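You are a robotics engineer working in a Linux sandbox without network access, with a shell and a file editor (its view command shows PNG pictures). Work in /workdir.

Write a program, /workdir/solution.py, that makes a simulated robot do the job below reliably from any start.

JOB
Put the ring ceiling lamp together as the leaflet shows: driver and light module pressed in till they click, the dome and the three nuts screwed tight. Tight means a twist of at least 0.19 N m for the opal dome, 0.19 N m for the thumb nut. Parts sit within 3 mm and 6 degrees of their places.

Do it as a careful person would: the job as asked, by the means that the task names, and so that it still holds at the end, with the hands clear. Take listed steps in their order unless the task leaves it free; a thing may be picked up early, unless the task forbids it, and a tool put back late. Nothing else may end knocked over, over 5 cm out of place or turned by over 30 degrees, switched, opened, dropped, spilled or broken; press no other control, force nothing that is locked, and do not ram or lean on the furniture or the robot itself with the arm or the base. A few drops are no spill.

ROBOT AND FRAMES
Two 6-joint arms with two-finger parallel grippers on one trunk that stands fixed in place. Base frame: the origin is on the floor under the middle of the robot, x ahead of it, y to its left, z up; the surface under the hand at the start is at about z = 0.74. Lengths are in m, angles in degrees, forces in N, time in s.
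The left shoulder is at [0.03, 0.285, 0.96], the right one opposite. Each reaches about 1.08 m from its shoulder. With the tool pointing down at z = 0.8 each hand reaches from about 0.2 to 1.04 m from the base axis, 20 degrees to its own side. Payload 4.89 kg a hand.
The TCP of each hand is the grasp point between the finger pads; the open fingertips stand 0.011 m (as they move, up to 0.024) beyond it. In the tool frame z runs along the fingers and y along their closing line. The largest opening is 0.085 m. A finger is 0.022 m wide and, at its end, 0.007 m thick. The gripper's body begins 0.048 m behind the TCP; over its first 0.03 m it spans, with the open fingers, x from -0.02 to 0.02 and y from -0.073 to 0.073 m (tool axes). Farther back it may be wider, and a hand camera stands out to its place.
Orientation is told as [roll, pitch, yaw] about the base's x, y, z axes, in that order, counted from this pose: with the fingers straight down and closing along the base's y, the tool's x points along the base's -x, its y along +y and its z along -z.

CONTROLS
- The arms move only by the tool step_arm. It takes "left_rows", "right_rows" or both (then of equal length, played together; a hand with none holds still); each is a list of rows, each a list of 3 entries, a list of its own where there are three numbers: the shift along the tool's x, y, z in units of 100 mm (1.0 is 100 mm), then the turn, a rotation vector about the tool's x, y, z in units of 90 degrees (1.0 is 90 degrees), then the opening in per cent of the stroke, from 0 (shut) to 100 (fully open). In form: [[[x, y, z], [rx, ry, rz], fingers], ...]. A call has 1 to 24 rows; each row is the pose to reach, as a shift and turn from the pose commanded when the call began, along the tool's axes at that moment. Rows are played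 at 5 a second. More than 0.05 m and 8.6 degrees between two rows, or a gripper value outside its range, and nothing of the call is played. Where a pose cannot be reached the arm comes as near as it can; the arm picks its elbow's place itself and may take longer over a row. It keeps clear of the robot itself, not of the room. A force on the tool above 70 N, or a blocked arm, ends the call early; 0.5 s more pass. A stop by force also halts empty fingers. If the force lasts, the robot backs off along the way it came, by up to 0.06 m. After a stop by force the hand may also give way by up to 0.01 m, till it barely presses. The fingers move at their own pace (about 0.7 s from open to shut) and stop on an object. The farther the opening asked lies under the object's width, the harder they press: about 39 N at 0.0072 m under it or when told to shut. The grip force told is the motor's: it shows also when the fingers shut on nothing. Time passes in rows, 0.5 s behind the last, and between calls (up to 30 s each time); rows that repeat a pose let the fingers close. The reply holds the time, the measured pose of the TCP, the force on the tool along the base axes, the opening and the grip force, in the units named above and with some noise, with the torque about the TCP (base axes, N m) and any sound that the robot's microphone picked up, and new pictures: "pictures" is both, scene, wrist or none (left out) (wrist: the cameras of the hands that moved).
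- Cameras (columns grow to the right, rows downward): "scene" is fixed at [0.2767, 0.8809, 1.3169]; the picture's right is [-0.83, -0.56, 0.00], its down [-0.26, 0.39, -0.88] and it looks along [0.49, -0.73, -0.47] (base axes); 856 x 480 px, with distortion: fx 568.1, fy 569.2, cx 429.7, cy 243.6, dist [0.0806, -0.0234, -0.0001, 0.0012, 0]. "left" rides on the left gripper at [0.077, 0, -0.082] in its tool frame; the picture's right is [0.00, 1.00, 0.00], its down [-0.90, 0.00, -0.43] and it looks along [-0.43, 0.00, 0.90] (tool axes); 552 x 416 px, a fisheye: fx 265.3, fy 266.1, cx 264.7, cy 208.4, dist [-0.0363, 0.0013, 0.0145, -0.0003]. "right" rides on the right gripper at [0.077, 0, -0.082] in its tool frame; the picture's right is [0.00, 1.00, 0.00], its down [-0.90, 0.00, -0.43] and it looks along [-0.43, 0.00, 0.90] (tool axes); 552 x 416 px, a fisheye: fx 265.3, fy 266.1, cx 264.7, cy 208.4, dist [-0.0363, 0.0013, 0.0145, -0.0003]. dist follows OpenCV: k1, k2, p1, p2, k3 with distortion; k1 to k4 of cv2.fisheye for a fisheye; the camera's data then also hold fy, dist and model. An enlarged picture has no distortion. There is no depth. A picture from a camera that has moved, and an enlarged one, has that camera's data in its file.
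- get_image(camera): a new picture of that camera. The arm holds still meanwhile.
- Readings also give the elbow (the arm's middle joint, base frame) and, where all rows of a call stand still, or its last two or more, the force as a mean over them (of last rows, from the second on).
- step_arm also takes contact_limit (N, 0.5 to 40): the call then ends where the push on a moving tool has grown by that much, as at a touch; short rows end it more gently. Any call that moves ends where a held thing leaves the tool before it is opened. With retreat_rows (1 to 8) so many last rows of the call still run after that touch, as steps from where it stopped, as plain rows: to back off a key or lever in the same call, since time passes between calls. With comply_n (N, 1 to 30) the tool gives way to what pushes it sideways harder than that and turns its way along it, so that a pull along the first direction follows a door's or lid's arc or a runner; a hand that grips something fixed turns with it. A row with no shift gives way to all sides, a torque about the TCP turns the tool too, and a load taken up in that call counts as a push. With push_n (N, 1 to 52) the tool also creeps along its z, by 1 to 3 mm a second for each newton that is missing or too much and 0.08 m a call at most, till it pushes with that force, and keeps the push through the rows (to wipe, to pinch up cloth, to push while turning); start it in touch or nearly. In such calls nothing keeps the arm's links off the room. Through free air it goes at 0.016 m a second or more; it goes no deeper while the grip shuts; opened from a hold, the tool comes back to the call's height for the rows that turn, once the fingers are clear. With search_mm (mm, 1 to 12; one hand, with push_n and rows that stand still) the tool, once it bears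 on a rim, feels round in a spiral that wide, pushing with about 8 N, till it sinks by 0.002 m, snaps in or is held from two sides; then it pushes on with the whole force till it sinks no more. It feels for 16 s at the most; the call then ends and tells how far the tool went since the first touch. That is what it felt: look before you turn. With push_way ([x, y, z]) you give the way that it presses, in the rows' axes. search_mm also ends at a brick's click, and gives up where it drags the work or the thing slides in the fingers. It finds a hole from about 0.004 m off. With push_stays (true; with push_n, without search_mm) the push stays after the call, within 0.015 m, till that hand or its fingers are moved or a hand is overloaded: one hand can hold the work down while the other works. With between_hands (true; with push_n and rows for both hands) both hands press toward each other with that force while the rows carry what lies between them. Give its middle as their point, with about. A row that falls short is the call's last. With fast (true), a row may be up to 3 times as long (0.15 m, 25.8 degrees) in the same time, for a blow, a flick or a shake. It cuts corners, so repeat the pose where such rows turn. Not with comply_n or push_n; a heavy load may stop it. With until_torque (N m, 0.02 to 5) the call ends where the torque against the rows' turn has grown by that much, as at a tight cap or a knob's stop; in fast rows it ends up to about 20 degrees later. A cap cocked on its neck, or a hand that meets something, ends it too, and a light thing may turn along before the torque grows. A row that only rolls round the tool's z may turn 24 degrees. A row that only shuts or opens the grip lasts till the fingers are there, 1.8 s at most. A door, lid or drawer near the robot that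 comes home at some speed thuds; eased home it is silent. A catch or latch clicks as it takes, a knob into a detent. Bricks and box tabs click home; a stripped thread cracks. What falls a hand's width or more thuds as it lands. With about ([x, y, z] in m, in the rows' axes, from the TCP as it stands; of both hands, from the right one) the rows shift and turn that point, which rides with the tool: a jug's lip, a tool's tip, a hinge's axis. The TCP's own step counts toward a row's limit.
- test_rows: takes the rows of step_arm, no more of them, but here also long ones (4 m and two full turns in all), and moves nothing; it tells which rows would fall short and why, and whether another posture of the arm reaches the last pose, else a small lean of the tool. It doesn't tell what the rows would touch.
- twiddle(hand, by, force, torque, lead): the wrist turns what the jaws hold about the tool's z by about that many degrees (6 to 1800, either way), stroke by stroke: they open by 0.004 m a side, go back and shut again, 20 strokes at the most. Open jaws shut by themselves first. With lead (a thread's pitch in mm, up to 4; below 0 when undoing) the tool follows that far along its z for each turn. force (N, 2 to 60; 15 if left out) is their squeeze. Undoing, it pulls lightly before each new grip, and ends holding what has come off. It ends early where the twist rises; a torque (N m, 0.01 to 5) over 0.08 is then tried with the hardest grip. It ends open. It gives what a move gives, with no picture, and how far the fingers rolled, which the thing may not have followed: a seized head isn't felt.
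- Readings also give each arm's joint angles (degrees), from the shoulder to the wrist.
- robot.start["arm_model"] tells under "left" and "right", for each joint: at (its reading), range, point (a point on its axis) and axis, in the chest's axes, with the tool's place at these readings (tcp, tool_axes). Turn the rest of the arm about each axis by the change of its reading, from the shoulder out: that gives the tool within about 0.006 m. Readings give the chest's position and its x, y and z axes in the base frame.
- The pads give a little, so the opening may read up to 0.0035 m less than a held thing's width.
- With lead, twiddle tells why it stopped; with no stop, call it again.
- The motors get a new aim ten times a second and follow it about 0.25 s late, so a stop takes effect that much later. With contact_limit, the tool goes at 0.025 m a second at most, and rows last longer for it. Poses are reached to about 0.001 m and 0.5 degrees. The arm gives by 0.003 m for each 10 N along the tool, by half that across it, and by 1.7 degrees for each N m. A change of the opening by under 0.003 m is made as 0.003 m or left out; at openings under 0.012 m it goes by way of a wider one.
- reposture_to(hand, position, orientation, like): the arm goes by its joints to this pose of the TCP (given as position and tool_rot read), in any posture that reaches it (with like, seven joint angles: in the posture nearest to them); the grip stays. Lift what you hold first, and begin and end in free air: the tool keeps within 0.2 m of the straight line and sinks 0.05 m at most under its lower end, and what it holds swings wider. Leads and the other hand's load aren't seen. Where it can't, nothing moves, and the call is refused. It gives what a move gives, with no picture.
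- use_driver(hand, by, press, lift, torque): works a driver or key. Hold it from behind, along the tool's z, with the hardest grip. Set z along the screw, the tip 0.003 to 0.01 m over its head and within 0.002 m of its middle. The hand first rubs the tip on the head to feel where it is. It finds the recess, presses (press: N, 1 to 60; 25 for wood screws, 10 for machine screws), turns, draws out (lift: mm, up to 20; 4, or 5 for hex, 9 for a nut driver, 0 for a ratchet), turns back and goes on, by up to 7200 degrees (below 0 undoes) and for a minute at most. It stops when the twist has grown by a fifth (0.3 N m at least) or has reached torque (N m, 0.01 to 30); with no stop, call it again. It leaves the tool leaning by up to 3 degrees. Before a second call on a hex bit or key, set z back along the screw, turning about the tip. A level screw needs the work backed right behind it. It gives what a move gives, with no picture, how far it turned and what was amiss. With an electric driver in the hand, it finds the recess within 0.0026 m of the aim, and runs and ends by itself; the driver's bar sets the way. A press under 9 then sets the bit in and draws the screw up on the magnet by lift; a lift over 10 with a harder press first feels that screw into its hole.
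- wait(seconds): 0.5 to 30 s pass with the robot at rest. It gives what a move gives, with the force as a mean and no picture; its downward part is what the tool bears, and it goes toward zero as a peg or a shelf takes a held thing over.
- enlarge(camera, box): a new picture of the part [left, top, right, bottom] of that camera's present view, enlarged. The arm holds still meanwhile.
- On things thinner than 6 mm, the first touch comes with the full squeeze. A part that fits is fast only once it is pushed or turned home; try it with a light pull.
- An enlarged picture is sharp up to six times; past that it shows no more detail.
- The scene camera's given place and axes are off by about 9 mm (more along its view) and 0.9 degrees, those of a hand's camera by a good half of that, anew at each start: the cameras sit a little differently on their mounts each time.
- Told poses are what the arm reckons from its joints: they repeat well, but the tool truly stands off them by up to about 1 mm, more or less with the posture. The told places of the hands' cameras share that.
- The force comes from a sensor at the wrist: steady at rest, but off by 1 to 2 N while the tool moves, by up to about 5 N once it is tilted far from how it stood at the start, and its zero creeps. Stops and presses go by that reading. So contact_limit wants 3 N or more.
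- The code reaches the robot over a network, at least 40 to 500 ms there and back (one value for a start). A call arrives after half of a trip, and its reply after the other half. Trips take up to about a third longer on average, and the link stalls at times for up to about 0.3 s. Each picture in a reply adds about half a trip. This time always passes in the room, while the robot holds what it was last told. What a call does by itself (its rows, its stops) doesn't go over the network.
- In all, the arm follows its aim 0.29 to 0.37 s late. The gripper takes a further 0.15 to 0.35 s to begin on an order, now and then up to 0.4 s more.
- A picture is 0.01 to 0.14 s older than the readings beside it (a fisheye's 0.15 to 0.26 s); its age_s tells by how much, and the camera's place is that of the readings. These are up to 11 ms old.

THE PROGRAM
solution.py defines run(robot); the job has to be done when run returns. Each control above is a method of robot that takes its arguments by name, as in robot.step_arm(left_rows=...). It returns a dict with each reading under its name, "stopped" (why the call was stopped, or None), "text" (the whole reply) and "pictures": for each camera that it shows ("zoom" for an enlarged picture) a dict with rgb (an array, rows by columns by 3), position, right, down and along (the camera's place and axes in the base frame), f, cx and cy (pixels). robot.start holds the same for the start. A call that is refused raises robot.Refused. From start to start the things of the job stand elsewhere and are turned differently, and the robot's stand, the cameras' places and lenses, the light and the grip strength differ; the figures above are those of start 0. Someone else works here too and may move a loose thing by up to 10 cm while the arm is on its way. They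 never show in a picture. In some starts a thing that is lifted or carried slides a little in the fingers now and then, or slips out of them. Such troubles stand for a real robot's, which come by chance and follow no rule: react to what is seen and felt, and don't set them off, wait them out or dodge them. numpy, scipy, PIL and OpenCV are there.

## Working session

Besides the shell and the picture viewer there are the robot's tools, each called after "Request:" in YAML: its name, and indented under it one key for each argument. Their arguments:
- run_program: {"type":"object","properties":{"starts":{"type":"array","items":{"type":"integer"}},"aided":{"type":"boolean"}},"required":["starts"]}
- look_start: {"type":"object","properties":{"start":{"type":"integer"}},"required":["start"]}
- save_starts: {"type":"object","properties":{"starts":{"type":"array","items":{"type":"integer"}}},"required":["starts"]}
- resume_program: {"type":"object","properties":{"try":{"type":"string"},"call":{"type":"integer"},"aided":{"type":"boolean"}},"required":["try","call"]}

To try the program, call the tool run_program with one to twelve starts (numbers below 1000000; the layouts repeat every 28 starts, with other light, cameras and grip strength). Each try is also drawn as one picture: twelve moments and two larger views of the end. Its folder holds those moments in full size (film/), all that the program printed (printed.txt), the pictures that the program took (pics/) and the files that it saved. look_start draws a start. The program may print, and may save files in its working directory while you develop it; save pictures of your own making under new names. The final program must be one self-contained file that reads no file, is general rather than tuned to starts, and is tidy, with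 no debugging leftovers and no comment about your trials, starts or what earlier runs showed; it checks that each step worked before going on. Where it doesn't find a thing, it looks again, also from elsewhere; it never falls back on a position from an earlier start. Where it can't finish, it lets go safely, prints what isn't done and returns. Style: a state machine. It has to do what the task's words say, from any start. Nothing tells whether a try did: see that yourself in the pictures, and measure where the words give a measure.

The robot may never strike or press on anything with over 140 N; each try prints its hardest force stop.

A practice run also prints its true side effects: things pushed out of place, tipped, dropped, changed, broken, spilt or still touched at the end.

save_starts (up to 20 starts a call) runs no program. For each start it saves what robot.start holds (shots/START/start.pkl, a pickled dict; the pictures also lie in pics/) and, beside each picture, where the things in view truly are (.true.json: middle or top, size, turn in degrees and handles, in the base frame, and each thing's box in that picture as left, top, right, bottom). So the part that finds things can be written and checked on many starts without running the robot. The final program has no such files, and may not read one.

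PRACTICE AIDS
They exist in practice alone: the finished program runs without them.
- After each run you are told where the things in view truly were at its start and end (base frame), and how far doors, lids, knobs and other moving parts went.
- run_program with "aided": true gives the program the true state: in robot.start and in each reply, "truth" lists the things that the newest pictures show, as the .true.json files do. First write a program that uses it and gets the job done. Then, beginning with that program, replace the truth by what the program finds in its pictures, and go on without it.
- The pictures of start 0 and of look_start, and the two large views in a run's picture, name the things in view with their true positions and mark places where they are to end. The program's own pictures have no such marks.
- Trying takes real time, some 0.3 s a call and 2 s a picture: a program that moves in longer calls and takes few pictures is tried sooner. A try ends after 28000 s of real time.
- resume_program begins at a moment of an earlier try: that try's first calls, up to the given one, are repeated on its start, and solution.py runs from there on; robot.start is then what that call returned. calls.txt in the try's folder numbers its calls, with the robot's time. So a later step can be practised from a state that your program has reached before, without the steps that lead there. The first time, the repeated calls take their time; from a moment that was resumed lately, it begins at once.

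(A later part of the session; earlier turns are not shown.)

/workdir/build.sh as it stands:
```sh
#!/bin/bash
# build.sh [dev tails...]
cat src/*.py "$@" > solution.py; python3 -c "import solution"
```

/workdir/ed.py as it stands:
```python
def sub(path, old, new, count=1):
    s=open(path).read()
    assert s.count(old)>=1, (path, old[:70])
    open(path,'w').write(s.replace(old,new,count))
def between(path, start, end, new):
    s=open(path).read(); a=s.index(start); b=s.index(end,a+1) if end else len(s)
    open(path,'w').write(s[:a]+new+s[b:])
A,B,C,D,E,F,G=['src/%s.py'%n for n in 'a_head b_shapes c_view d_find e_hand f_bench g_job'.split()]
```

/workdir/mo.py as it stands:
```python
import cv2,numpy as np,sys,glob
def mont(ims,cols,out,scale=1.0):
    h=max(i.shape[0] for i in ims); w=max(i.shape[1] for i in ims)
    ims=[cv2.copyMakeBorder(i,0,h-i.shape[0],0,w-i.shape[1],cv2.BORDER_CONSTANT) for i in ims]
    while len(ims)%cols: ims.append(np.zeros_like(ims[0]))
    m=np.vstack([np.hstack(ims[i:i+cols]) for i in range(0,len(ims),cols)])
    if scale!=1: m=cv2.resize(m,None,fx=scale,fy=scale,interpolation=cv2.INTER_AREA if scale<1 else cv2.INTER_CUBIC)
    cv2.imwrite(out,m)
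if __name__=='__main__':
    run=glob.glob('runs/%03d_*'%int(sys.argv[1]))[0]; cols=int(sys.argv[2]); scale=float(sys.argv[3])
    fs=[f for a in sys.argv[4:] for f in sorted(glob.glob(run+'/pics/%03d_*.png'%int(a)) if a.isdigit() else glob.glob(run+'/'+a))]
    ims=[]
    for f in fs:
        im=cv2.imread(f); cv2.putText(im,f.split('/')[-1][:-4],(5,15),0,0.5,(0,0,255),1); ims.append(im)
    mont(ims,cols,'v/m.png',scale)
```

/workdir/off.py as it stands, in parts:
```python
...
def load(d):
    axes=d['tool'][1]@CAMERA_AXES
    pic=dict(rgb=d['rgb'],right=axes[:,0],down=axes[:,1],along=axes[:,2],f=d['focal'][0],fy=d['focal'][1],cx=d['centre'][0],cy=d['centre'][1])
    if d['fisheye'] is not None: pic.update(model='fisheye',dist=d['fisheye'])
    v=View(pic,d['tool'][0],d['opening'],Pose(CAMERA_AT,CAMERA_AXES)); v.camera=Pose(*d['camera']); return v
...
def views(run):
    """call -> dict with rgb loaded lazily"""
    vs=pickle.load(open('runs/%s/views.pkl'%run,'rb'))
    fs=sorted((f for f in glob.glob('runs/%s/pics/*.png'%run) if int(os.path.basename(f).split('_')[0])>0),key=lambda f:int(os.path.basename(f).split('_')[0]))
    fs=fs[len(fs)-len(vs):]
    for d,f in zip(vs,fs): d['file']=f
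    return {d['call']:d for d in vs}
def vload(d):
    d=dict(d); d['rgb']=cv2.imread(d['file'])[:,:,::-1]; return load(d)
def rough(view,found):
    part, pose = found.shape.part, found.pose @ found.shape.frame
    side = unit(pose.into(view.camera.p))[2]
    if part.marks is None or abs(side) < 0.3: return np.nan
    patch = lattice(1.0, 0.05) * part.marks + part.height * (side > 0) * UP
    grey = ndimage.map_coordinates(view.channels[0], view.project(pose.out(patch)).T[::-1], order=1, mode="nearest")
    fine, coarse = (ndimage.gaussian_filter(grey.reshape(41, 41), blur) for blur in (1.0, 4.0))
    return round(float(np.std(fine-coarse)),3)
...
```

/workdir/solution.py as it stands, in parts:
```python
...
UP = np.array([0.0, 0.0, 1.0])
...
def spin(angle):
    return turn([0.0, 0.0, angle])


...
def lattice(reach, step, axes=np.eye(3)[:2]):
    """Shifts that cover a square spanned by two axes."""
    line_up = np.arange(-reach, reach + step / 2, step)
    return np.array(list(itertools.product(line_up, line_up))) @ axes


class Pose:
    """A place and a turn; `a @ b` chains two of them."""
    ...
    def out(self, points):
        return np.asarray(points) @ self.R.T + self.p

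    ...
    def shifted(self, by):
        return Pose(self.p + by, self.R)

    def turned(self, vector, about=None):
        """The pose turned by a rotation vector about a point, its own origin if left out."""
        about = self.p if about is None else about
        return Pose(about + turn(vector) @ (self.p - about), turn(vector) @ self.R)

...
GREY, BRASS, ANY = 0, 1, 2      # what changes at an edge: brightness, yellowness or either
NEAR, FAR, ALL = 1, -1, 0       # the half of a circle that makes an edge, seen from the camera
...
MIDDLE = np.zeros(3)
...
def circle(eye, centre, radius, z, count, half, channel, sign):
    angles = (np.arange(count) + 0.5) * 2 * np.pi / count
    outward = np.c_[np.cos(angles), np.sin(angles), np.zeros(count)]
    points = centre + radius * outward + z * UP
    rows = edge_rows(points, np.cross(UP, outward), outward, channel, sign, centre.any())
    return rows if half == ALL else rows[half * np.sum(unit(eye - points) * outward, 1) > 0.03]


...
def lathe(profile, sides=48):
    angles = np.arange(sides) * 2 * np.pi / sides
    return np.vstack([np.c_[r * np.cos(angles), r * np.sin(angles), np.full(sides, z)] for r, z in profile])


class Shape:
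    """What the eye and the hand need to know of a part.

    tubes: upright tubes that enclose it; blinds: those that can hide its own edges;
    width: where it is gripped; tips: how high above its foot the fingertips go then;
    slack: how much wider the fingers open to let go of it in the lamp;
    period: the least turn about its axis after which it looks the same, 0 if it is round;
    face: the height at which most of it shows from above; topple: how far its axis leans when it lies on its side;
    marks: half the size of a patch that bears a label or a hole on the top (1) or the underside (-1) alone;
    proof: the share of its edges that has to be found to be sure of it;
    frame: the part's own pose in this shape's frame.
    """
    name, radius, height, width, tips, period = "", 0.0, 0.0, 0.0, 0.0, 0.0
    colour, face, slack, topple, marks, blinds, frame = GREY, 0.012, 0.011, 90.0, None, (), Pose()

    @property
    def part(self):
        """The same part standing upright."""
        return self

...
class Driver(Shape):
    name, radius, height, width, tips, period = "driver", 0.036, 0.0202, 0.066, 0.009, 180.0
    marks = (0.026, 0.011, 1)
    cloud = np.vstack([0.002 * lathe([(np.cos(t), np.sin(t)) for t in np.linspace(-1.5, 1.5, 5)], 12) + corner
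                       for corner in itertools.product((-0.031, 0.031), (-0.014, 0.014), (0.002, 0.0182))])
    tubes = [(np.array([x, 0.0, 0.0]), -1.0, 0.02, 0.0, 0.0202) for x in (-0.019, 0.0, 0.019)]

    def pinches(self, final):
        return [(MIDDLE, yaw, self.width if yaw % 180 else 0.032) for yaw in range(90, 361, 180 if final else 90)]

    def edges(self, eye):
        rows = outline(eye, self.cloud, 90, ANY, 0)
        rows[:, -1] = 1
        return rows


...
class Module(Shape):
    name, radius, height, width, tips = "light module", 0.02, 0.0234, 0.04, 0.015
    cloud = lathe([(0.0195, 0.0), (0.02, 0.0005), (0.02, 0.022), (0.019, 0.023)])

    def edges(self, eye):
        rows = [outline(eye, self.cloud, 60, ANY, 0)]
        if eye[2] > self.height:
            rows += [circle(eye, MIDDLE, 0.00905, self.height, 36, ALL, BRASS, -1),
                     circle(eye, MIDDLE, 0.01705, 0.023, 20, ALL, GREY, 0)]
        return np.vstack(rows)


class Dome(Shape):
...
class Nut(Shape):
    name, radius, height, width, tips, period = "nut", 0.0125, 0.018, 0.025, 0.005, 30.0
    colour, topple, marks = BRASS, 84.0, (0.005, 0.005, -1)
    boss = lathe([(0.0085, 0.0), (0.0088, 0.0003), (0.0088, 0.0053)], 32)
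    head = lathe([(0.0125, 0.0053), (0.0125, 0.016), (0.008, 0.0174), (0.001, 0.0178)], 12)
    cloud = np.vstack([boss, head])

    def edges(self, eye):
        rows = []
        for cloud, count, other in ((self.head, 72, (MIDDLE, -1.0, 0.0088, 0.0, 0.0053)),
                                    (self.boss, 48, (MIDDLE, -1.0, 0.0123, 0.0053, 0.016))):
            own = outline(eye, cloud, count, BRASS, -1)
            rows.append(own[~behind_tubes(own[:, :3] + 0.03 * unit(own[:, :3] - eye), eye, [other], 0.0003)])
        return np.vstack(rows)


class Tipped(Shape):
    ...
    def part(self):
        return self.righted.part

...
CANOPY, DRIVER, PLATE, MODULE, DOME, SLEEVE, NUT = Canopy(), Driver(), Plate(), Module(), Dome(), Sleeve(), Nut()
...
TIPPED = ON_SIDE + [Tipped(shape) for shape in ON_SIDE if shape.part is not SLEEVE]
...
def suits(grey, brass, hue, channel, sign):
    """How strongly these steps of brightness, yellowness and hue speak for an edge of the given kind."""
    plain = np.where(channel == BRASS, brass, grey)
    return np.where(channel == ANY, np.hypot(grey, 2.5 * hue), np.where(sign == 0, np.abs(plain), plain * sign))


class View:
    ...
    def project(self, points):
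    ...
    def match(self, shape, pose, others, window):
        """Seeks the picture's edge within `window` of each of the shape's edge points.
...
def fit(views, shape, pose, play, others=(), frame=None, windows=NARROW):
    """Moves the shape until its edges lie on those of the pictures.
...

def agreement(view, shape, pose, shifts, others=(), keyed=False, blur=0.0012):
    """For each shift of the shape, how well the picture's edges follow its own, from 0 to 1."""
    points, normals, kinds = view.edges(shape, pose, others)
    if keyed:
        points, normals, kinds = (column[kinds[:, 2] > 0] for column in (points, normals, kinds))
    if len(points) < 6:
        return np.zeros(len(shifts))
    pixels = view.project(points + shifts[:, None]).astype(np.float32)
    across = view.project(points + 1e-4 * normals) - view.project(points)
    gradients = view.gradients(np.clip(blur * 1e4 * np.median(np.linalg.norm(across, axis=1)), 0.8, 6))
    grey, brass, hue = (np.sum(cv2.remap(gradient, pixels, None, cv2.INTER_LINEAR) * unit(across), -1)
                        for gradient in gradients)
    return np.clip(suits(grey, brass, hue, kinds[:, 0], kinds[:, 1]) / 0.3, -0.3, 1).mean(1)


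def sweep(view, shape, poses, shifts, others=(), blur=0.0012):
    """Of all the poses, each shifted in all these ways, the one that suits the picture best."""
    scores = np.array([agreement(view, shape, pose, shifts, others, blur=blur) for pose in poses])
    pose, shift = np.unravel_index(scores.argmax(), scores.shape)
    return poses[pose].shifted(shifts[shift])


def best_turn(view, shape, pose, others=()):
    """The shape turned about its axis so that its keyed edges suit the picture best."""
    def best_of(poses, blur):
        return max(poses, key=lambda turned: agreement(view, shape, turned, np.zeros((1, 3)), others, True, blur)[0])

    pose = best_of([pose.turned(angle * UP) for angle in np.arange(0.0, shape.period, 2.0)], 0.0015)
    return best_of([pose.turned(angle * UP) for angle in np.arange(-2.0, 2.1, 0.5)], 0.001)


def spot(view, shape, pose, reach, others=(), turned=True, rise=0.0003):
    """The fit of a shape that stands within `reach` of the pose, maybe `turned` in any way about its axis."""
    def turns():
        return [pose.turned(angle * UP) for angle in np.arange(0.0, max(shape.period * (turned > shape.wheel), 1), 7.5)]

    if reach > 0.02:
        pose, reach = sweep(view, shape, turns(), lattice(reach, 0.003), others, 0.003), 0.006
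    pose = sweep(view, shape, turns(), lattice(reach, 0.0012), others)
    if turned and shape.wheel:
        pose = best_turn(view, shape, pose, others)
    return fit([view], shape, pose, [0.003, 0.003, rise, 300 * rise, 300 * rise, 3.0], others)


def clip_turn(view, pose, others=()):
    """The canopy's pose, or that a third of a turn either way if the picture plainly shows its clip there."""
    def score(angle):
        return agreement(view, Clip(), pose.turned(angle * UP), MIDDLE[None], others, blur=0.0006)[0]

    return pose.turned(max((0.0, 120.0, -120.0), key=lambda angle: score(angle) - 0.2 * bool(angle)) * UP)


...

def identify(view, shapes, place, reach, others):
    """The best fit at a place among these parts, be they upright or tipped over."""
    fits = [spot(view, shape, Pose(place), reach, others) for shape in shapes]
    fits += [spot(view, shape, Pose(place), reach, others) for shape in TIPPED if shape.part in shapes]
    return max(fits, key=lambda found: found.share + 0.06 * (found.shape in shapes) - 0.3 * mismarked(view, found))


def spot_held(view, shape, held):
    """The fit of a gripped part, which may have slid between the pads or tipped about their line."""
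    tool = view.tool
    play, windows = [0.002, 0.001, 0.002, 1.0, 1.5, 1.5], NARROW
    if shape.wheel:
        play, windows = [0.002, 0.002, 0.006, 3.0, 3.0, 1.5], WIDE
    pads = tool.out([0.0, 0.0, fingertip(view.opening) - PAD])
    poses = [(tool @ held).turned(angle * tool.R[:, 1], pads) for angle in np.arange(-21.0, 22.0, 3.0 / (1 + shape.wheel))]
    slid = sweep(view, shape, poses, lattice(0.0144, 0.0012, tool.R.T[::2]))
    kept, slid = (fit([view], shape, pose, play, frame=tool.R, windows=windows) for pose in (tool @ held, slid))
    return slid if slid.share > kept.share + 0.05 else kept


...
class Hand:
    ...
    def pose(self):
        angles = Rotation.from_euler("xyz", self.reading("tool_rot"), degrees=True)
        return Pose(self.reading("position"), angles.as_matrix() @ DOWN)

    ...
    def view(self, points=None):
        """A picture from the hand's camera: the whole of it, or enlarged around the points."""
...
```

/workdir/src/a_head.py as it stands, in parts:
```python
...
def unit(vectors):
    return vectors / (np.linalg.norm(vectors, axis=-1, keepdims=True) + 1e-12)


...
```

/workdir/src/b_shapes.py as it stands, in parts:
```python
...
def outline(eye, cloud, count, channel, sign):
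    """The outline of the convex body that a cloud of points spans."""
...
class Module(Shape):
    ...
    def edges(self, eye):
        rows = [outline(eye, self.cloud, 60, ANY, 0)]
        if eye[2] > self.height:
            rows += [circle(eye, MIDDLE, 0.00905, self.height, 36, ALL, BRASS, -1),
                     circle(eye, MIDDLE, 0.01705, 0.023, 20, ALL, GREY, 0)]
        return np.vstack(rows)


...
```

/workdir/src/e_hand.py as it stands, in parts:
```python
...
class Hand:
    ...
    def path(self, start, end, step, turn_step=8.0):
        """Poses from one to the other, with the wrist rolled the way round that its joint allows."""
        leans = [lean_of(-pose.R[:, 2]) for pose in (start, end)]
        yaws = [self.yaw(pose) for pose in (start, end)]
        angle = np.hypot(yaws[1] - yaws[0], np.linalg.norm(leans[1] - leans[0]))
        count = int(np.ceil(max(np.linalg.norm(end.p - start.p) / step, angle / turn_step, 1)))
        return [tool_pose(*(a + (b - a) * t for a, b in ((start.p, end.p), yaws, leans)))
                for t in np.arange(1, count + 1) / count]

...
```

View /workdir/v/m.png

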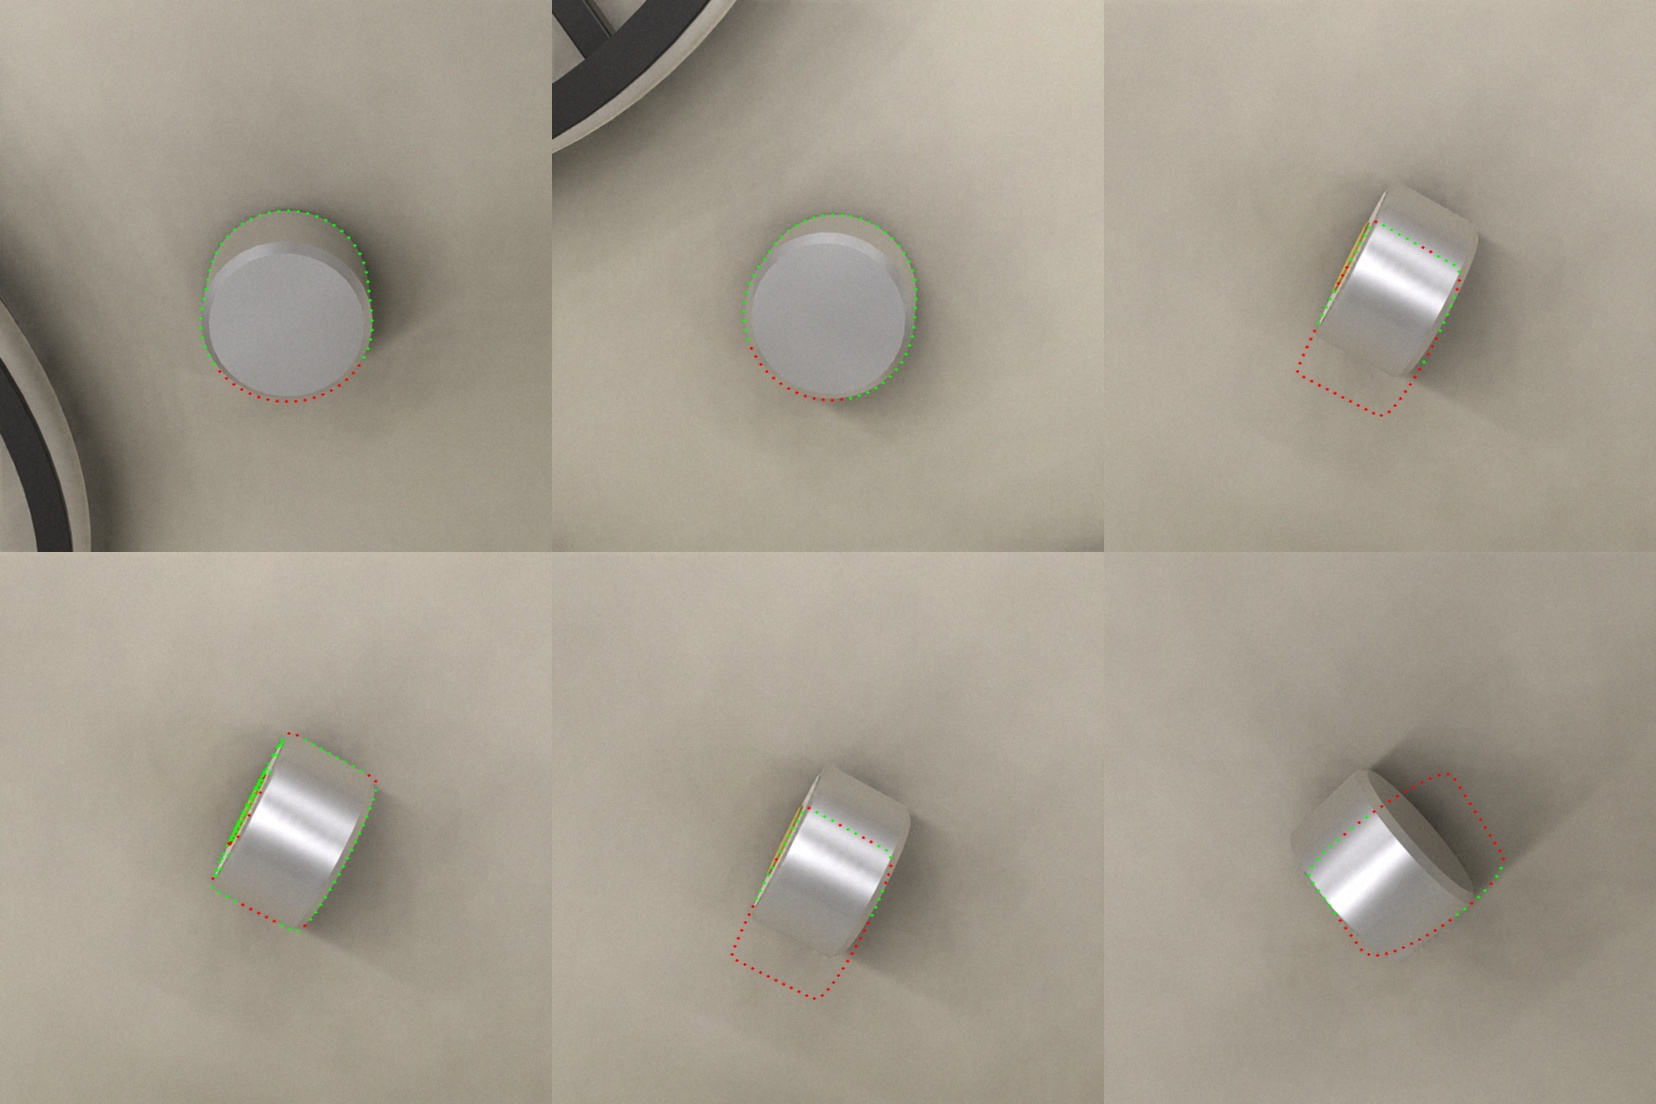

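```bash
cd /workdir; for d in runs/018_* runs/025_* runs/026_*; do grep -A8 "RECOVER" $d/log.txt | awk -v d=$d '/RECOVER/{printf "\n%s %s", d, $0} /identify|LOOK/{printf " | %s", substr($0,1,95)}' | sed 's/cpu[0-9]* //g; s/l-*0.0,-*0.0//g' | cut -c6-260; done | grep . ; python - <<'E'
import json,glob
t=json.load(open(sorted(glob.glob('shots/0/pics/*.true.json')+glob.glob('shots/0/*.true.json'))[0]))
print(str(t)[:900])
E
```

```text
018_start0 c531 t836 RECOVER large ring w0.0 | c567 t903 LOOK large ring w85.1 [large ring (884.6 -322.0 739.9  y0.0)]
018_start1 c544 t821 RECOVER nut w0.0 | c550 t832 LOOK nut w85.2 [nut (764.3 -69.5 740.3  y0.0)]
018_start10 c488 t748 RECOVER nut w0.0 | c494 t757 LOOK nut w85.1 [nut (916.7 110.1 740.4  y0.0)]
018_start2 c867 t1430 RECOVER nut w0.0 | c902 t1494 LOOK nut w85.1 [nut (637.5 -137.9 740.2  y0.0)]
018_start7 c273 t449 RECOVER small ring w0.0 | c279 t460 LOOK small ring w85.3 [small ring (654.8 380.6 740.0  y0.0)]
018_start7 c361 t582 RECOVER sleeve w0.0 | c367 t594 LOOK sleeve w85.3 [nut (951.5 -49.2 741.5  y0.0)]
018_start7 c466 t761 RECOVER large ring w0.0 | c500 t823 LOOK large ring w85.3 [large ring (687.6 -224.7 741.5  y0.0)]
018_start8 c313 t464 RECOVER sleeve w0.0 | c319 t475 LOOK sleeve w84.8 [sleeve (555.2 248.7 740.5  y0.0)]
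025_start32 c307 t526 RECOVER small ring w0.0 | c316 t542 LOOK small ring w85.3 [small ring (670.6 433.9 740.0  y0.0)] |      f053 pic319 identify small ring (667.2 434.5 739.5  y57.1) sh 0.94 n 216 next 
025_start32 c471 t779 RECOVER large ring w0.0 | c482 t798 LOOK large ring w85.3 [large ring (705.2 -369.6 740.0  y0.0)] |      f090 pic487 identify large ring (701.9 -372.6 740.1  y67.7) sh 0.92 n 213 next 
025_start32 c790 t1332 RECOVER nut w0.0 | c798 t1342 LOOK nut w85.3 [nut (1022.8 146.0 740.0  y0.0)] |      f131 pic802 identify nut on its side (1024.0 146.7 740.0  y6.7) sh 0.99 n 70 nex
025_start35 c292 t525 RECOVER small ring w0.0 | c301 t542 LOOK small ring w85.1 [small ring (657.2 385.8 740.0  y0.0)] |      f050 pic304 identify small ring (655.0 387.0 739.5  y23.5) sh 0.87 n 215 next 
025_start37 c531 t966 RECOVER large ring w0.0 | c542 t989 LOOK large ring w85.2 [large ring (803.1 -342.2 740.0  y0.0)] |      f102 pic546 identify large ring (799.8 -343.4 740.0  y7.0) sh 0.88 n 214 next 
{'time_s': 0.0, 'things': [{'name': 'lamp canopy', 'centre': [0.858, 0.103, 0.796], 'size': [0.17, 0.17, 0.112], 'yaw': -90.0, 'tilt': 0, 'foot_top_z': [0.74, 0.852], 'box': [189, 264, 273, 355]}, {'name': 'cover plate', 'centre': [1.029, 0.33, 0.748], 'size': [0.168, 0.169, 0.017], 'yaw': -92.0, 'tilt': 0, 'foot_top_z': [0.74, 0.757], 'box': [293, 315, 359, 358]}, {'name': 'small light ring', 'centre': [0.761, 0.463, 0.754], 'size': [0.2, 0.2, 0.028], 'yaw': -18.0, 'tilt': 0, 'foot_top_z': [0.74, 0.768], 'box': [358, 213, 443, 298]}, {'name': 'large light ring', 'centre': [0.888, -0.315, 0.754], 'size': [0.26, 0.26, 0.028], 'yaw': -59.0, 'tilt': 0, 'foot_top_z': [0.74, 0.768], 'box': [43, 252, 126, 327]}, {'name': 'spacer sleeve', 'centre': [0.875, 0.309, 0.753], 'size': [0.018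, 0.018, 0.026], 'yaw': -87.0, 'tilt': 0, 'foot_top_z': [0.74, 0.766], 'box': [320, 296, 332, 310]}, {'name': '
```

```bash
cd /workdir; python - <<'E'
from ed import *
sub(E,"angle = np.hypot(yaws[1] - yaws[0], np.linalg.norm(leans[1] - leans[0]))","angle = abs(yaws[1] - yaws[0]) + np.linalg.norm(leans[1] - leans[0])")
E
./build.sh dev/common.py; grep -h "identify\|^X" runs/027_start{1,5,7,10,12,13}/log.txt | grep -v "nut\|sleeve\|ring\|plate" | sed 's/l-*0.0,-*0.0//g' | awk '!/sh 0\.[0-4]/' | cut -c1-150 | head -60; for s in 1 10; do echo; awk '/X dropped light/{f=1} /LOOK dome w/{if(f&&n++>0)exit} f' runs/027_start$s/log.txt | cut -c1-150 | head -24; done
```

```text
     f007 pic52 identify driver (547.2 68.3 740.1  y68.5) sh 1.00 n 90 next driver on its head 1.00, light module on its side 0.55, driver on its side
X dropped driver
     f011 pic79 identify driver (517.0 49.9 740.1  y44.5) sh 0.99 n 90 next driver on its head 0.99
     f027 pic148 identify light module (729.1 5.7 739.7  y0.3) sh 0.93 n 116 next light module on its head 0.98
X dropped light module
     f031 pic177 identify light module (738.0 -5.1 739.7  y0.5) sh 0.95 n 116 next light module on its head 0.93
     f039 pic212 identify dome (875.4 68.2 739.9  y0.9) sh 1.00 n 90 next 
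     f042 pic234 identify dome (907.1 -1.7 740.0  y-0.4) sh 1.00 n 90 next 
     f046 pic259 identify dome (679.5 -79.8 740.1  y-1.3) sh 1.00 n 90 next 
X dropped dome
     f050 pic289 identify dome on its head (611.6 -47.3 739.1  y-0.5) sh 1.00 n 90 next 
     f007 pic52 identify driver (739.0 159.0 740.1  y175.4) sh 0.83 n 90 next driver on its head 0.84, dome on its side 0.61, light module on its side
X dropped driver
     f011 pic82 identify driver (711.7 141.2 740.1  y16.6) sh 1.00 n 90 next driver on its head 1.00, driver on its side 0.69, dome on its side 0.54
     f015 pic107 identify driver (640.1 220.1 740.3  y16.5) sh 0.99 n 90 next driver on its head 0.99, driver on its side 0.70
     f035 pic201 identify light module (576.6 -79.2 739.8  y-0.9) sh 0.93 n 116 next light module on its head 0.95
X no tilt
     f043 pic239 identify dome (951.1 57.7 739.8  y-1.5) sh 0.99 n 90 next dome on its head 0.63
     f047 pic262 identify dome (879.7 239.4 740.1  y-1.1) sh 1.00 n 90 next dome on its head 0.59
X dropped dome
     f051 pic292 identify dome on its head (765.4 246.4 739.5  y0.8) sh 1.00 n 90 next 
     f055 pic322 identify dome on its head (760.8 221.1 739.3  y-0.7) sh 1.00 n 90 next 
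     f059 pic350 identify dome on its head (764.1 212.4 739.3  y-0.2) sh 1.00 n 90 next dome 0.51
     f063 pic380 identify dome on its head (761.8 224.0 739.3  y-0.2) sh 1.00 n 90 next 
     f067 pic410 identify dome on its head (766.6 218.2 739.3  y-0.1) sh 1.00 n 90 next 
     f071 pic440 identify dome on its head (766.3 213.0 739.3  y-0.6) sh 1.00 n 90 next 
     f075 pic470 identify dome on its head (761.6 222.3 739.3  y-0.5) sh 1.00 n 90 next 
     f079 pic500 identify dome on its head (765.5 213.9 739.4  y-0.9) sh 1.00 n 90 next 
     f083 pic530 identify dome on its head (761.4 221.5 739.4  y-1.1) sh 1.00 n 90 next 
     f087 pic560 identify dome on its head (765.8 213.6 739.2  y0.2) sh 1.00 n 90 next 
     f091 pic590 identify dome on its head (761.2 215.9 739.4  y-0.2) sh 1.00 n 90 next 
     f095 pic620 identify dome on its head (760.5 225.5 739.2  y-0.3) sh 1.00 n 90 next dome 0.52
     f099 pic648 identify dome on its head (762.1 222.4 739.3  y-0.9) sh 1.00 n 90 next dome on its side 0.53
     f103 pic678 identify dome on its head (759.3 223.5 739.4  y-0.3) sh 1.00 n 90 next 
     f007 pic53 identify driver (657.3 -68.0 740.3  y81.7) sh 0.97 n 90 next driver on its head 0.98, driver on its side 0.73
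X dropped driver
     f011 pic80 identify driver on its side (645.4 -65.8 740.1 l0.0,-0.1 y-8.5) sh 1.00 n 90 next 
X flipped
     f015 pic103 identify driver on its side (580.0 -39.4 740.0  y-98.4) sh 0.96 n 90 next light module on its side 0.52
     f020 pic130 identify driver on its head (579.5 -39.4 740.3  y50.5) sh 0.98 n 90 next driver 0.97
     f024 pic154 identify driver on its side (580.0 -42.3 740.0  y-99.3) sh 0.98 n 90 next 
     f029 pic178 identify driver (580.6 -40.5 740.2  y50.9) sh 0.98 n 90 next driver on its head 0.99, driver on its side 0.73
     f045 pic245 identify light module (896.5 -47.0 739.8  y0.7) sh 0.99 n 116 next light module on its head 0.98
     f049 pic277 identify light module (720.1 -101.2 739.9  y0.1) sh 0.91 n 116 next light module on its head 0.92
X dropped light module
     f053 pic304 identify light module on its head (798.0 -119.5 739.9  y0.3) sh 0.70 n 60 next 
     f054 pic308 identify dome (940.9 31.5 739.8  y-0.2) sh 1.00 n 90 next 
     f055 pic312 identify light module on its head (797.8 -120.0 739.8  y0.2) sh 0.80 n 60 next 
X flipped
     f063 pic364 identify dome (941.0 31.5 739.9  y-0.5) sh 0.99 n 90 next 
     f066 pic406 identify dome (941.0 31.9 739.9  y-0.5) sh 0.99 n 90 next 
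     f007 pic52 identify driver (580.6 356.9 740.2  y89.6) sh 0.98 n 90 next driver on its head 1.00, driver on its side 0.56
X dropped driver
     f011 pic82 identify driver (568.4 381.7 740.3  y83.8) sh 1.00 n 90 next driver on its head 1.00, driver on its side 0.53
     f031 pic176 identify light module (540.1 143.8 739.8  y0.3) sh 0.97 n 116 next light module on its head 0.88
X dropped light module
     f035 pic206 identify light module (518.8 159.9 739.8  y-0.1) sh 0.96 n 116 next light module on its head 0.98
     f043 pic242 identify dome (894.1 -65.1 739.7  y0.1) sh 0.97 n 90 next dome on its head 0.51
     f047 pic274 identify dome (680.4 -60.4 740.1  y-0.1) sh 1.00 n 90 next dome on its head 0.52
X dropped dome

X dropped light module
c164 t275 cpu34 RECOVER light module w0.0
c170 t286 cpu34 INSPECT light module w85.2
     f030 pic173 spot lamp (693.0 139.3 740.0 l-0.0,-0.0 y-90.9) sh 0.75 n 288
     lamp (692.6 139.3 740.0 l0.0,0.0 y-90.9)
c173 t289 cpu34 CHOOSE light module w85.2
c173 t289 cpu34 LOOK light module w85.2 [light module (737.4 -7.5 740.0 l0.0,0.0 y0.0)]
     f031 pic177 identify light module (738.0 -5.1 739.7 l-0.0,-0.0 y0.5) sh 0.95 n 116 next light module on its head 0.93
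c177 t293 cpu36 PICK light module w85.2
     grasp ('left', '(738.0 -5.1 777.1 l0.0,-0.0 y-14.5)', 0.04, True, 'roll 8 stretch 0.693')
     f032 pic180 spot light module (738.1 -5.4 739.5 l-0.0,-0.0 y1.3) sh 1.00 n 116
     f033 pic188 spot_held light module (738.5 -5.0 785.6 l0.1,-0.5 y1.2) sh 0.79 n 101 held (0.1 0.2 37.1 l-0.0,-0.6 y-15.9)
c188 t309 cpu37 ALIGN light module w39.6
     f034 pic191 spot_held light module (692.2 139.0 873.6 l0.1,-0.9 y15.3) sh 1.00 n 101 held (0.1 0.2 36.9 l0.1,-0.7 y-16.0)
     f035 pic192 spot lamp (692.5 138.7 740.0 l0.0,-0.0 y-91.1) sh 0.79 n 217
     lamp (692.1 138.6 740.0 l0.0,0.0 y-91.0)
c192 t313 cpu37 LOWER light module w39.6
     f036 pic196 spot_held light module (692.5 139.1 792.5 l0.1,-1.0 y15.3) sh 1.00 n 101 held (0.1 0.2 36.9 l0.0,-0.7 y-16.0)
     c200 l con6 p[692.7, 139.0, 814.2] F[-0.1, 0.9, 0.1] T[-0.1, -0.02, 0.0] w39.6 g27 row 9: CONTACT 
c200 t327 cpu37 PRESS light module w39.6
     c201 l pus20 p[692.8, 139.1, 809.2] F[-5.0, 2.2, 18.1] T[-0.03, 0.03, -0.01] w39.6 g28  ['heard: snap']
c201 t329 cpu37 RELEASE light module w39.6
c204 t335 cpu37 INSPECT light module w51.2
     f037 pic208 spot lamp (692.4 139.2 740.0 l-0.0,0.0 y-90.8) sh 0.81 n 358

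X dropped light module
c193 t316 cpu35 RECOVER light module w0.0
c199 t326 cpu36 INSPECT light module w85.1
     f034 pic202 spot lamp (700.4 172.0 740.0 l-0.0,-0.0 y96.2) sh 0.77 n 259
     lamp (700.6 172.8 740.0 l0.0,0.0 y95.5)
c202 t329 cpu36 CHOOSE light module w85.1
c202 t329 cpu36 LOOK light module w85.1 [light module (516.9 159.3 740.0 l0.0,0.0 y0.0)]
     f035 pic206 identify light module (518.8 159.9 739.8 l-0.0,-0.0 y-0.1) sh 0.96 n 116 next light module on its head 0.98
c206 t333 cpu38 PICK light module w85.1
     grasp ('left', '(518.8 159.9 777.2 l0.0,-0.0 y-15.1)', 0.04, True, 'roll 1 stretch 0.416')
     f036 pic209 spot light module (518.9 160.1 739.7 l-0.0,-0.0 y0.3) sh 0.98 n 116
     f037 pic218 spot_held light module (519.5 159.9 785.1 l-0.1,-0.8 y0.1) sh 0.93 n 101 held (-0.8 -0.0 37.4 l-0.4,-0.8 y-15.3)
c218 t350 cpu38 ALIGN light module w39.6
     f038 pic221 spot_held light module (700.3 172.6 872.2 l0.5,-0.7 y20.8) sh 1.00 n 101 held (-0.5 -0.0 37.3 l-0.4,-0.6 y-15.3)
     f039 pic222 spot lamp (700.2 171.9 740.0 l-0.0,0.0 y94.9) sh 0.74 n 206
     lamp (700.8 172.3 740.0 l0.0,0.0 y95.1)
c222 t354 cpu38 LOWER light module w39.6
     f040 pic226 spot_held light module (700.8 172.6 791.7 l0.4,-0.7 y20.7) sh 1.00 n 101 held (-0.5 -0.1 37.2 l-0.3,-0.6 y-15.2)
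     c230 l con6 p[700.4, 172.6, 814.3] F[0.4, -0.7, 0.9] T[0.08, -0.08, 0.0] w39.6 g27 row 8: CONTACT 
c230 t368 cpu39 PRESS light module w39.6
     c231 l pus20 p[700.6, 172.5, 809.3] F[-5.2, 2.0, 19.1] T[-0.04, 0.04, 0.03] w39.6 g27  ['heard: snap']
c231 t370 cpu39 RELEASE light module w39.6
c234 t376 cpu39 INSPECT light module w51.1
     f041 pic238 spot lamp (700.4 172.3 740.0 l-0.0,0.0 y96.2) sh 0.81 n 325
```

```bash
cd /workdir; cat t2.py; cat > t3.py <<'E'
from off import *
import solution as S
vs=views('027_start7')
H=[s for s in TIPPED if s.name=='light module on its head'][0]
for c in (304,312):
    v=vload(vs[c])
    for prof in ([(0.0195,0),(0.02,.0005)],[(0.019,0),(0.02,.001)],[(0.0185,0),(0.02,.0015)],[(0.018,0),(0.02,.002)],[(0.018,0),(0.02,.003)],[(0.0175,0),(0.02,.0025)],[(0.017,0),(0.02,.003)]):
        MODULE.cloud=lathe(prof+[(0.02,.022),(0.019,.023)])
        f=spot(v,H,Pose([.798,-.1197,.74]),.004)
        p,n,s,px,ok=v.match(H,f.pose,(),.001)
        print(c,prof,'%.2f'%f.share,(f.pose.p*1000).round(1),(np.abs(s[ok]).mean()*1000).round(2))
v=vload(vs[304]); im=v.rgb[150:450,140:440,::-1]; im2=vload(vs[339]).rgb[150:450,140:440,::-1]
cv2.imwrite('v/m.png',cv2.resize(np.clip((np.hstack([im,im2])-90)*2,0,255),None,fx=2.2,fy=2.2))
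E
python t3.py
```

```text
from off import *
from multiprocessing import Pool
def one(run):
    out=[]; V=views(run); import re
    for l in open('runs/%s/log.txt'%run):
        m=re.match(r'\s+f\d+ pic(\d+) spot (nut|sleeve|driver|dome|light module) \((\S+) (\S+) (\S+) .* sh (\S+)',l)
        if not m: continue
        c=int(m.group(1)); d=V[c]
        if d['state']!='LOOK' or d.get('did'): continue
        d['did']=1
        v=vload(d); tr=[t for t in d['truth'] or [] if t['name'] in('thumb nut','spacer sleeve','lamp driver','opal dome','light module')]
        p=np.array([float(m.group(3))/1000,float(m.group(4))/1000,.74])
        t=min(tr,key=lambda t:apart(t['centre'],p),default=None)
        if t is None or apart(t['centre'],p)>.03: t=dict(name='none',tilt=0,centre=p)
        shapes=[NUT,SLEEVE] if m.group(2) in('nut','sleeve') else [DRIVER,MODULE,DOME]
        t0=time.time()
        fits=[spot(v,s,Pose(p),.016) for s in shapes+[x for x in TIPPED if x.part in shapes]]
        fits.sort(key=lambda f:-(f.share+.06*(f.shape in shapes)-.3*mismarked(v,f)))
        out.append((run[4:],c,t['name'],t['tilt'],[(f.shape.name,round(f.share,2),int(mismarked(v,f)),rough(v,f)) for f in fits[:2]],round(fits[0].pose.yaw),round(time.time()-t0,1)))
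    return out
if __name__=='__main__':
    R=sum(Pool(2).map(one,['018_start%d'%s for s in (0,1,2,4,5,6,7,8,10,11)]),[])
    ok=collections.defaultdict(list)
    for r in R:
        if r[2]=='none': ok['none'].append(r[4][0][1])
        elif r[3]<10 and NAMES.get(r[4][0][0])==r[2] and r[4][0][1]>.8 and r[4][0][1]>r[4][1][1]-.03: ok[r[2]].append((r[4][0][1],r[4][1][1]-.3*r[4][1][2],r[4][0][3]))
        else: print(*r)
    for k,v in ok.items(): print(k,len(v),np.min(v,0),np.max(v,0))
    print('time',max(r[-1] for r in R))
304 [(0.0195, 0), (0.02, 0.0005)] 0.70 [ 798.  -119.5  739.9] 0.15
304 [(0.019, 0), (0.02, 0.001)] 0.83 [ 798.  -119.5  739.8] 0.13
304 [(0.0185, 0), (0.02, 0.0015)] 0.83 [ 798.  -119.5  739.9] 0.18
304 [(0.018, 0), (0.02, 0.002)] 0.83 [ 798.  -119.5  740.1] 0.17
304 [(0.018, 0), (0.02, 0.003)] 0.87 [ 798.  -119.5  739.9] 0.18
304 [(0.0175, 0), (0.02, 0.0025)] 0.78 [ 798.  -119.5  740.1] 0.2
304 [(0.017, 0), (0.02, 0.003)] 0.87 [ 798.  -119.5  739.9] 0.18
312 [(0.0195, 0), (0.02, 0.0005)] 0.80 [ 797.8 -120.   739.8] 0.15
312 [(0.019, 0), (0.02, 0.001)] 0.92 [ 797.8 -120.   739.7] 0.1
312 [(0.0185, 0), (0.02, 0.0015)] 0.92 [ 797.8 -120.   739.8] 0.05
312 [(0.018, 0), (0.02, 0.002)] 0.92 [ 797.8 -120.   740. ] 0.04
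312 [(0.018, 0), (0.02, 0.003)] 0.90 [ 797.8 -119.9  740.2] 0.19
312 [(0.0175, 0), (0.02, 0.0025)] 0.92 [ 797.8 -119.9  740.2] 0.13
312 [(0.017, 0), (0.02, 0.003)] 0.90 [ 797.8 -119.9  740.2] 0.19[ WARN:0@0.532] global loadsave.cpp:1063 imwrite_ Unsupported depth image for selected encoder is fallbacked to CV_8U.
```

View /workdir/v/m.png

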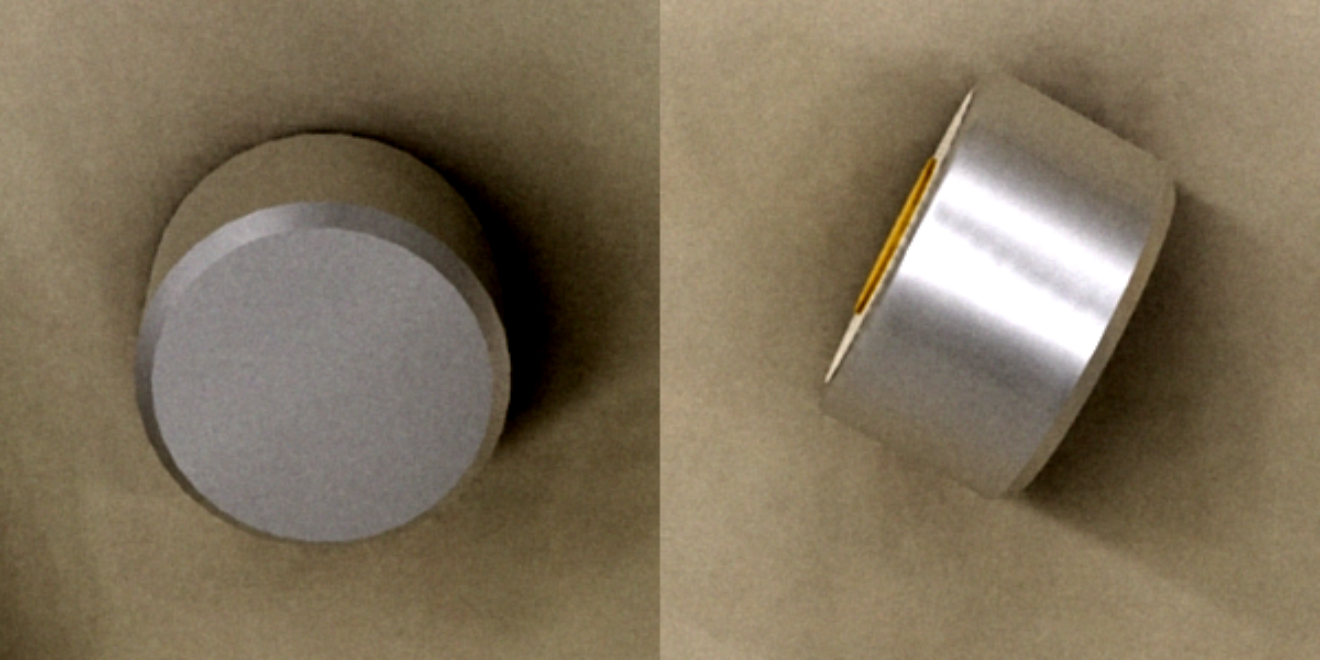

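```bash
cd /workdir; python - <<'E'
from ed import *
sub(B,"cloud = lathe([(0.0195, 0.0), (0.02, 0.0005), (0.02, 0.022), (0.019, 0.023)])","marks = (0.012, 0.012, 1, BRASS)\n    cloud = lathe([(0.018, 0.0), (0.02, 0.002), (0.02, 0.022), (0.019, 0.023)])")
sub(B,"""                     circle(eye, MIDDLE, 0.01705, 0.023, 20, ALL, GREY, 0)]
""","""                     circle(eye, MIDDLE, 0.01705, 0.023, 20, ALL, GREY, 0)]
        if eye[2] < 0.0:
            rows.append(circle(eye, MIDDLE, 0.018, 0.0, 30, ALL, ANY, 0))
""")
sub(B,"marks = (0.026, 0.011, 1)","marks = (0.026, 0.011, 1, GREY)")
sub(B,"(0.005, 0.005, -1)","(0.005, 0.005, -1, GREY)")
sub(B,"marks: half the size of a patch that bears a label or a hole on the top (1) or the underside (-1) alone;","marks: a patch with a label, a spot or a hole: its half length and width, whether it is on the top (1)\n    or the underside (-1), and the channel in which it shows;")
between(C,"    patch = lattice(1.0, 0.05) * part.marks","\n\ndef identify",'''    length, width, marked_side, channel = part.marks
    patch = pose.out(lattice(1.0, 0.05) * [length, width, 0.0] + part.height * (side > 0) * UP)
    values = ndimage.map_coordinates(view.channels[channel], view.project(patch).T[::-1], order=1, mode="nearest")
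    fine, coarse = (ndimage.gaussian_filter(values.reshape(41, 41), blur) for blur in (1.0, 4.0))
    return (np.std(fine - coarse) > 0.055) != (side * marked_side > 0)
''')
sub(C,"np.clip(suits(grey, brass, hue, kinds[:, 0], kinds[:, 1]) / 0.3, -0.3, 1)","np.clip(suits(grey, brass, hue, kinds[:, 0], kinds[:, 1]) / SAT, -0.3, 1)")
sub(C,"def agreement(","SAT=0.3\ndef agreement(")
s=open('off.py').read()
s=s.replace("patch = lattice(1.0, 0.05) * part.marks + part","patch = lattice(1.0, 0.05) * [*part.marks[:2],0] + part").replace("view.channels[0], view.project(pose.out(patch))","view.channels[part.marks[3]], view.project(pose.out(patch))")
open('off.py','w').write(s)
E
./build.sh dev/common.py; cat > t3.py <<'E'
from off import *
import solution as S
vs=views('027_start7')
H=[s for s in TIPPED if s.name=='light module on its side'][0]
for c in (339,348,368,372,410):
    v=vload(vs[c]); f=spot(v,H,Pose([.5721,-.0404,.74],spin(90)),.003,turned=False); o=[c,'true %.2f'%f.share]
    for sat in (.3,.15,.08,.04):
        S.SAT=sat; f=spot(v,H,Pose([.58,-.04,.74]),.016); o.append('| %.2f %s y%.0f'%(f.share,(f.pose.p[:2]*1000).round(0),f.pose.yaw))
    S.SAT=.3; print(*o)
for run,c,p in (('027_start7',304,(.798,-.12)),('027_start7',312,(.798,-.12)),('027_start7',277,(.72,-.101)),('027_start1',148,(.729,.005)),('027_start10',206,(.518,.16))):
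    v=vload(views(run)[c]); print(c,[(s.name,round(f.share,2),rough(v,f)) for s in [MODULE]+[t for t in TIPPED if t.part is MODULE] for f in [spot(v,s,Pose([*p,.74]),.016)]])
E
python t3.py
```

```text
339 true 0.84 | 0.44 [582. -40.] y-90 | 0.63 [571. -40.] y-90 | 0.63 [571. -40.] y-90 | 0.21 [572. -35.] y-154
348 true 0.81 | 0.43 [582. -40.] y-89 | 0.52 [569. -40.] y-88 | 0.52 [569. -40.] y-88 | 0.31 [572. -35.] y-149
368 true 0.89 | 0.89 [572. -40.] y90 | 0.89 [572. -40.] y90 | 0.89 [572. -40.] y90 | 0.89 [572. -40.] y90
372 true 0.89 | 0.46 [583. -39.] y-89 | 0.81 [572. -40.] y-90 | 0.61 [570. -40.] y-89 | 0.49 [568. -40.] y-88
410 true 0.88 | 0.89 [572. -40.] y90 | 0.89 [572. -40.] y90 | 0.88 [572. -40.] y90 | 0.88 [572. -40.] y90
304 [('light module', np.float64(0.44), 0.003), ('light module on its side', np.float64(0.42), 0.009), ('light module on its head', np.float64(0.87), 0.003)]
312 [('light module', np.float64(0.47), 0.003), ('light module on its side', np.float64(0.36), nan), ('light module on its head', np.float64(0.92), 0.003)]
277 [('light module', np.float64(0.95), 0.206), ('light module on its side', np.float64(0.46), nan), ('light module on its head', np.float64(0.66), 0.206)]
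148 [('light module', np.float64(0.95), 0.185), ('light module on its side', np.float64(0.33), nan), ('light module on its head', np.float64(0.66), 0.185)]
206 [('light module', np.float64(0.97), 0.178), ('light module on its side', np.float64(0.43), nan), ('light module on its head', np.float64(0.68), 0.178)]
```

```bash
cd /workdir; python - <<'E'
from ed import *
sub(B,"""        rows = [outline(eye, self.cloud, 60, ANY, 0)]
        if eye[2] > self.height:""","""        rows = [outline(eye, self.cloud, 60, ANY, 0)]
        if unit(eye)[2] > 0.35:""")
sub(B,"        if eye[2] < 0.0:","        if unit(eye)[2] < -0.25:")
E
./build.sh dev/common.py; python t3.py | head -5
```

```text
339 true 0.53 | 0.42 [583. -40.] y-91 | 0.40 [580. -40.] y-88 | 0.12 [572. -34.] y-165 | 0.18 [574. -36.] y-15
348 true 0.82 | 0.47 [583. -40.] y-89 | 0.50 [568. -40.] y-88 | 0.37 [573. -32.] y-2 | 0.27 [572. -32.] y175
368 true 0.83 | 0.77 [572. -40.] y-90 | 0.77 [572. -40.] y-90 | 0.77 [572. -40.] y-90 | 0.25 [575. -37.] y24
372 true 0.83 | 0.47 [583. -39.] y-89 | 0.83 [572. -40.] y90 | 0.27 [573. -32.] y175 | 0.27 [573. -32.] y175
410 true 0.87 | 0.80 [572. -40.] y-90 | 0.80 [572. -40.] y-90 | 0.88 [572. -40.] y90 | 0.75 [572. -40.] y-90
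```

```bash
cd /workdir; python - <<'E'
from ed import *
sub(C,"SAT=0.3\n","")
sub(C,"/ SAT,","/ 0.3,")
between(C,"def sweep(","\n\ndef best_turn",'''def sweep(view, shape, poses, shifts, others=(), blur=0.0012, count=1):
    """Of all the poses, each shifted in all these ways, the `count` at different places that suit the picture best."""
    scores = np.array([agreement(view, shape, pose, shifts, others, blur=blur) for pose in poses])
    best = []
    for _ in range(count):
        pose, shift = np.unravel_index(scores.argmax(), scores.shape)
        best.append(poses[pose].shifted(shifts[shift]))
        scores[:, np.linalg.norm(shifts - shifts[shift], axis=1) < 2 * blur] = -np.inf
    return best
''')
between(C,"def spot(view","\n\ndef clip_turn",'''def spot(view, shape, pose, reach, others=(), turned=True, rise=0.0003, tries=1):
    """The fit of a shape that stands within `reach` of the pose, maybe `turned` in any way about its axis."""
    def turns():
        period = shape.period if turned and not shape.wheel else 0.0
        return [pose.turned(angle * UP) for angle in np.arange(0.0, max(period, 1.0), 7.5)]

    if reach > 0.02:
        pose, reach = sweep(view, shape, turns(), lattice(reach, 0.003), others, 0.003)[0], 0.006
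    poses = sweep(view, shape, turns(), lattice(reach, 0.0012), others, count=tries)
    if turned and shape.wheel:
        poses = [best_turn(view, shape, pose, others) for pose in poses]
    fits = [fit([view], shape, pose, [0.003, 0.003, rise, 300 * rise, 300 * rise, 3.0], others) for pose in poses]
    return max(fits, key=lambda found: found.share)
''')
sub(C,"lattice(0.0144, 0.0012, tool.R.T[::2]))","lattice(0.0144, 0.0012, tool.R.T[::2]))[0]")
E
./build.sh dev/common.py; cat > t3.py <<'E'
from off import *
import solution as S
vs=views('027_start7')
H=[s for s in TIPPED if s.name=='light module on its side'][0]
for c in (339,348,368,372,410):
    v=vload(vs[c]); f=spot(v,H,Pose([.5721,-.0404,.74],spin(90)),.003,turned=False); o=[c,'true %.2f'%f.share]
    for k in (5,12,25,50):
        t=time.time(); f=spot(v,H,Pose([.58,-.04,.74]),.016,tries=k); o.append('| %.2f %s y%.0f %.1fs'%(f.share,(f.pose.p[:2]*1000).round(0),f.pose.yaw,time.time()-t))
    print(*o)
E
python t3.py
```

```text
339 true 0.53 | 0.82 [572. -40.] y90 0.3s | 0.82 [572. -40.] y90 0.4s | 0.82 [572. -40.] y90 0.4s | 0.82 [572. -40.] y90 0.6s
348 true 0.82 | 0.82 [572. -40.] y90 0.4s | 0.82 [572. -40.] y90 0.4s | 0.82 [572. -40.] y90 0.5s | 0.82 [572. -40.] y90 0.5s
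368 true 0.83 | 0.77 [572. -40.] y-90 0.3s | 0.77 [572. -40.] y-90 0.3s | 0.77 [572. -40.] y-90 0.4s | 0.77 [572. -40.] y-90 0.6s
372 true 0.83 | 0.83 [572. -40.] y90 0.4s | 0.83 [572. -40.] y90 0.4s | 0.83 [572. -40.] y90 0.5s | 0.83 [572. -40.] y90 0.6s
410 true 0.87 | 0.87 [572. -40.] y90 0.4s | 0.87 [572. -40.] y90 0.4s | 0.87 [572. -40.] y90 0.5s | 0.87 [572. -40.] y90 0.6s
```

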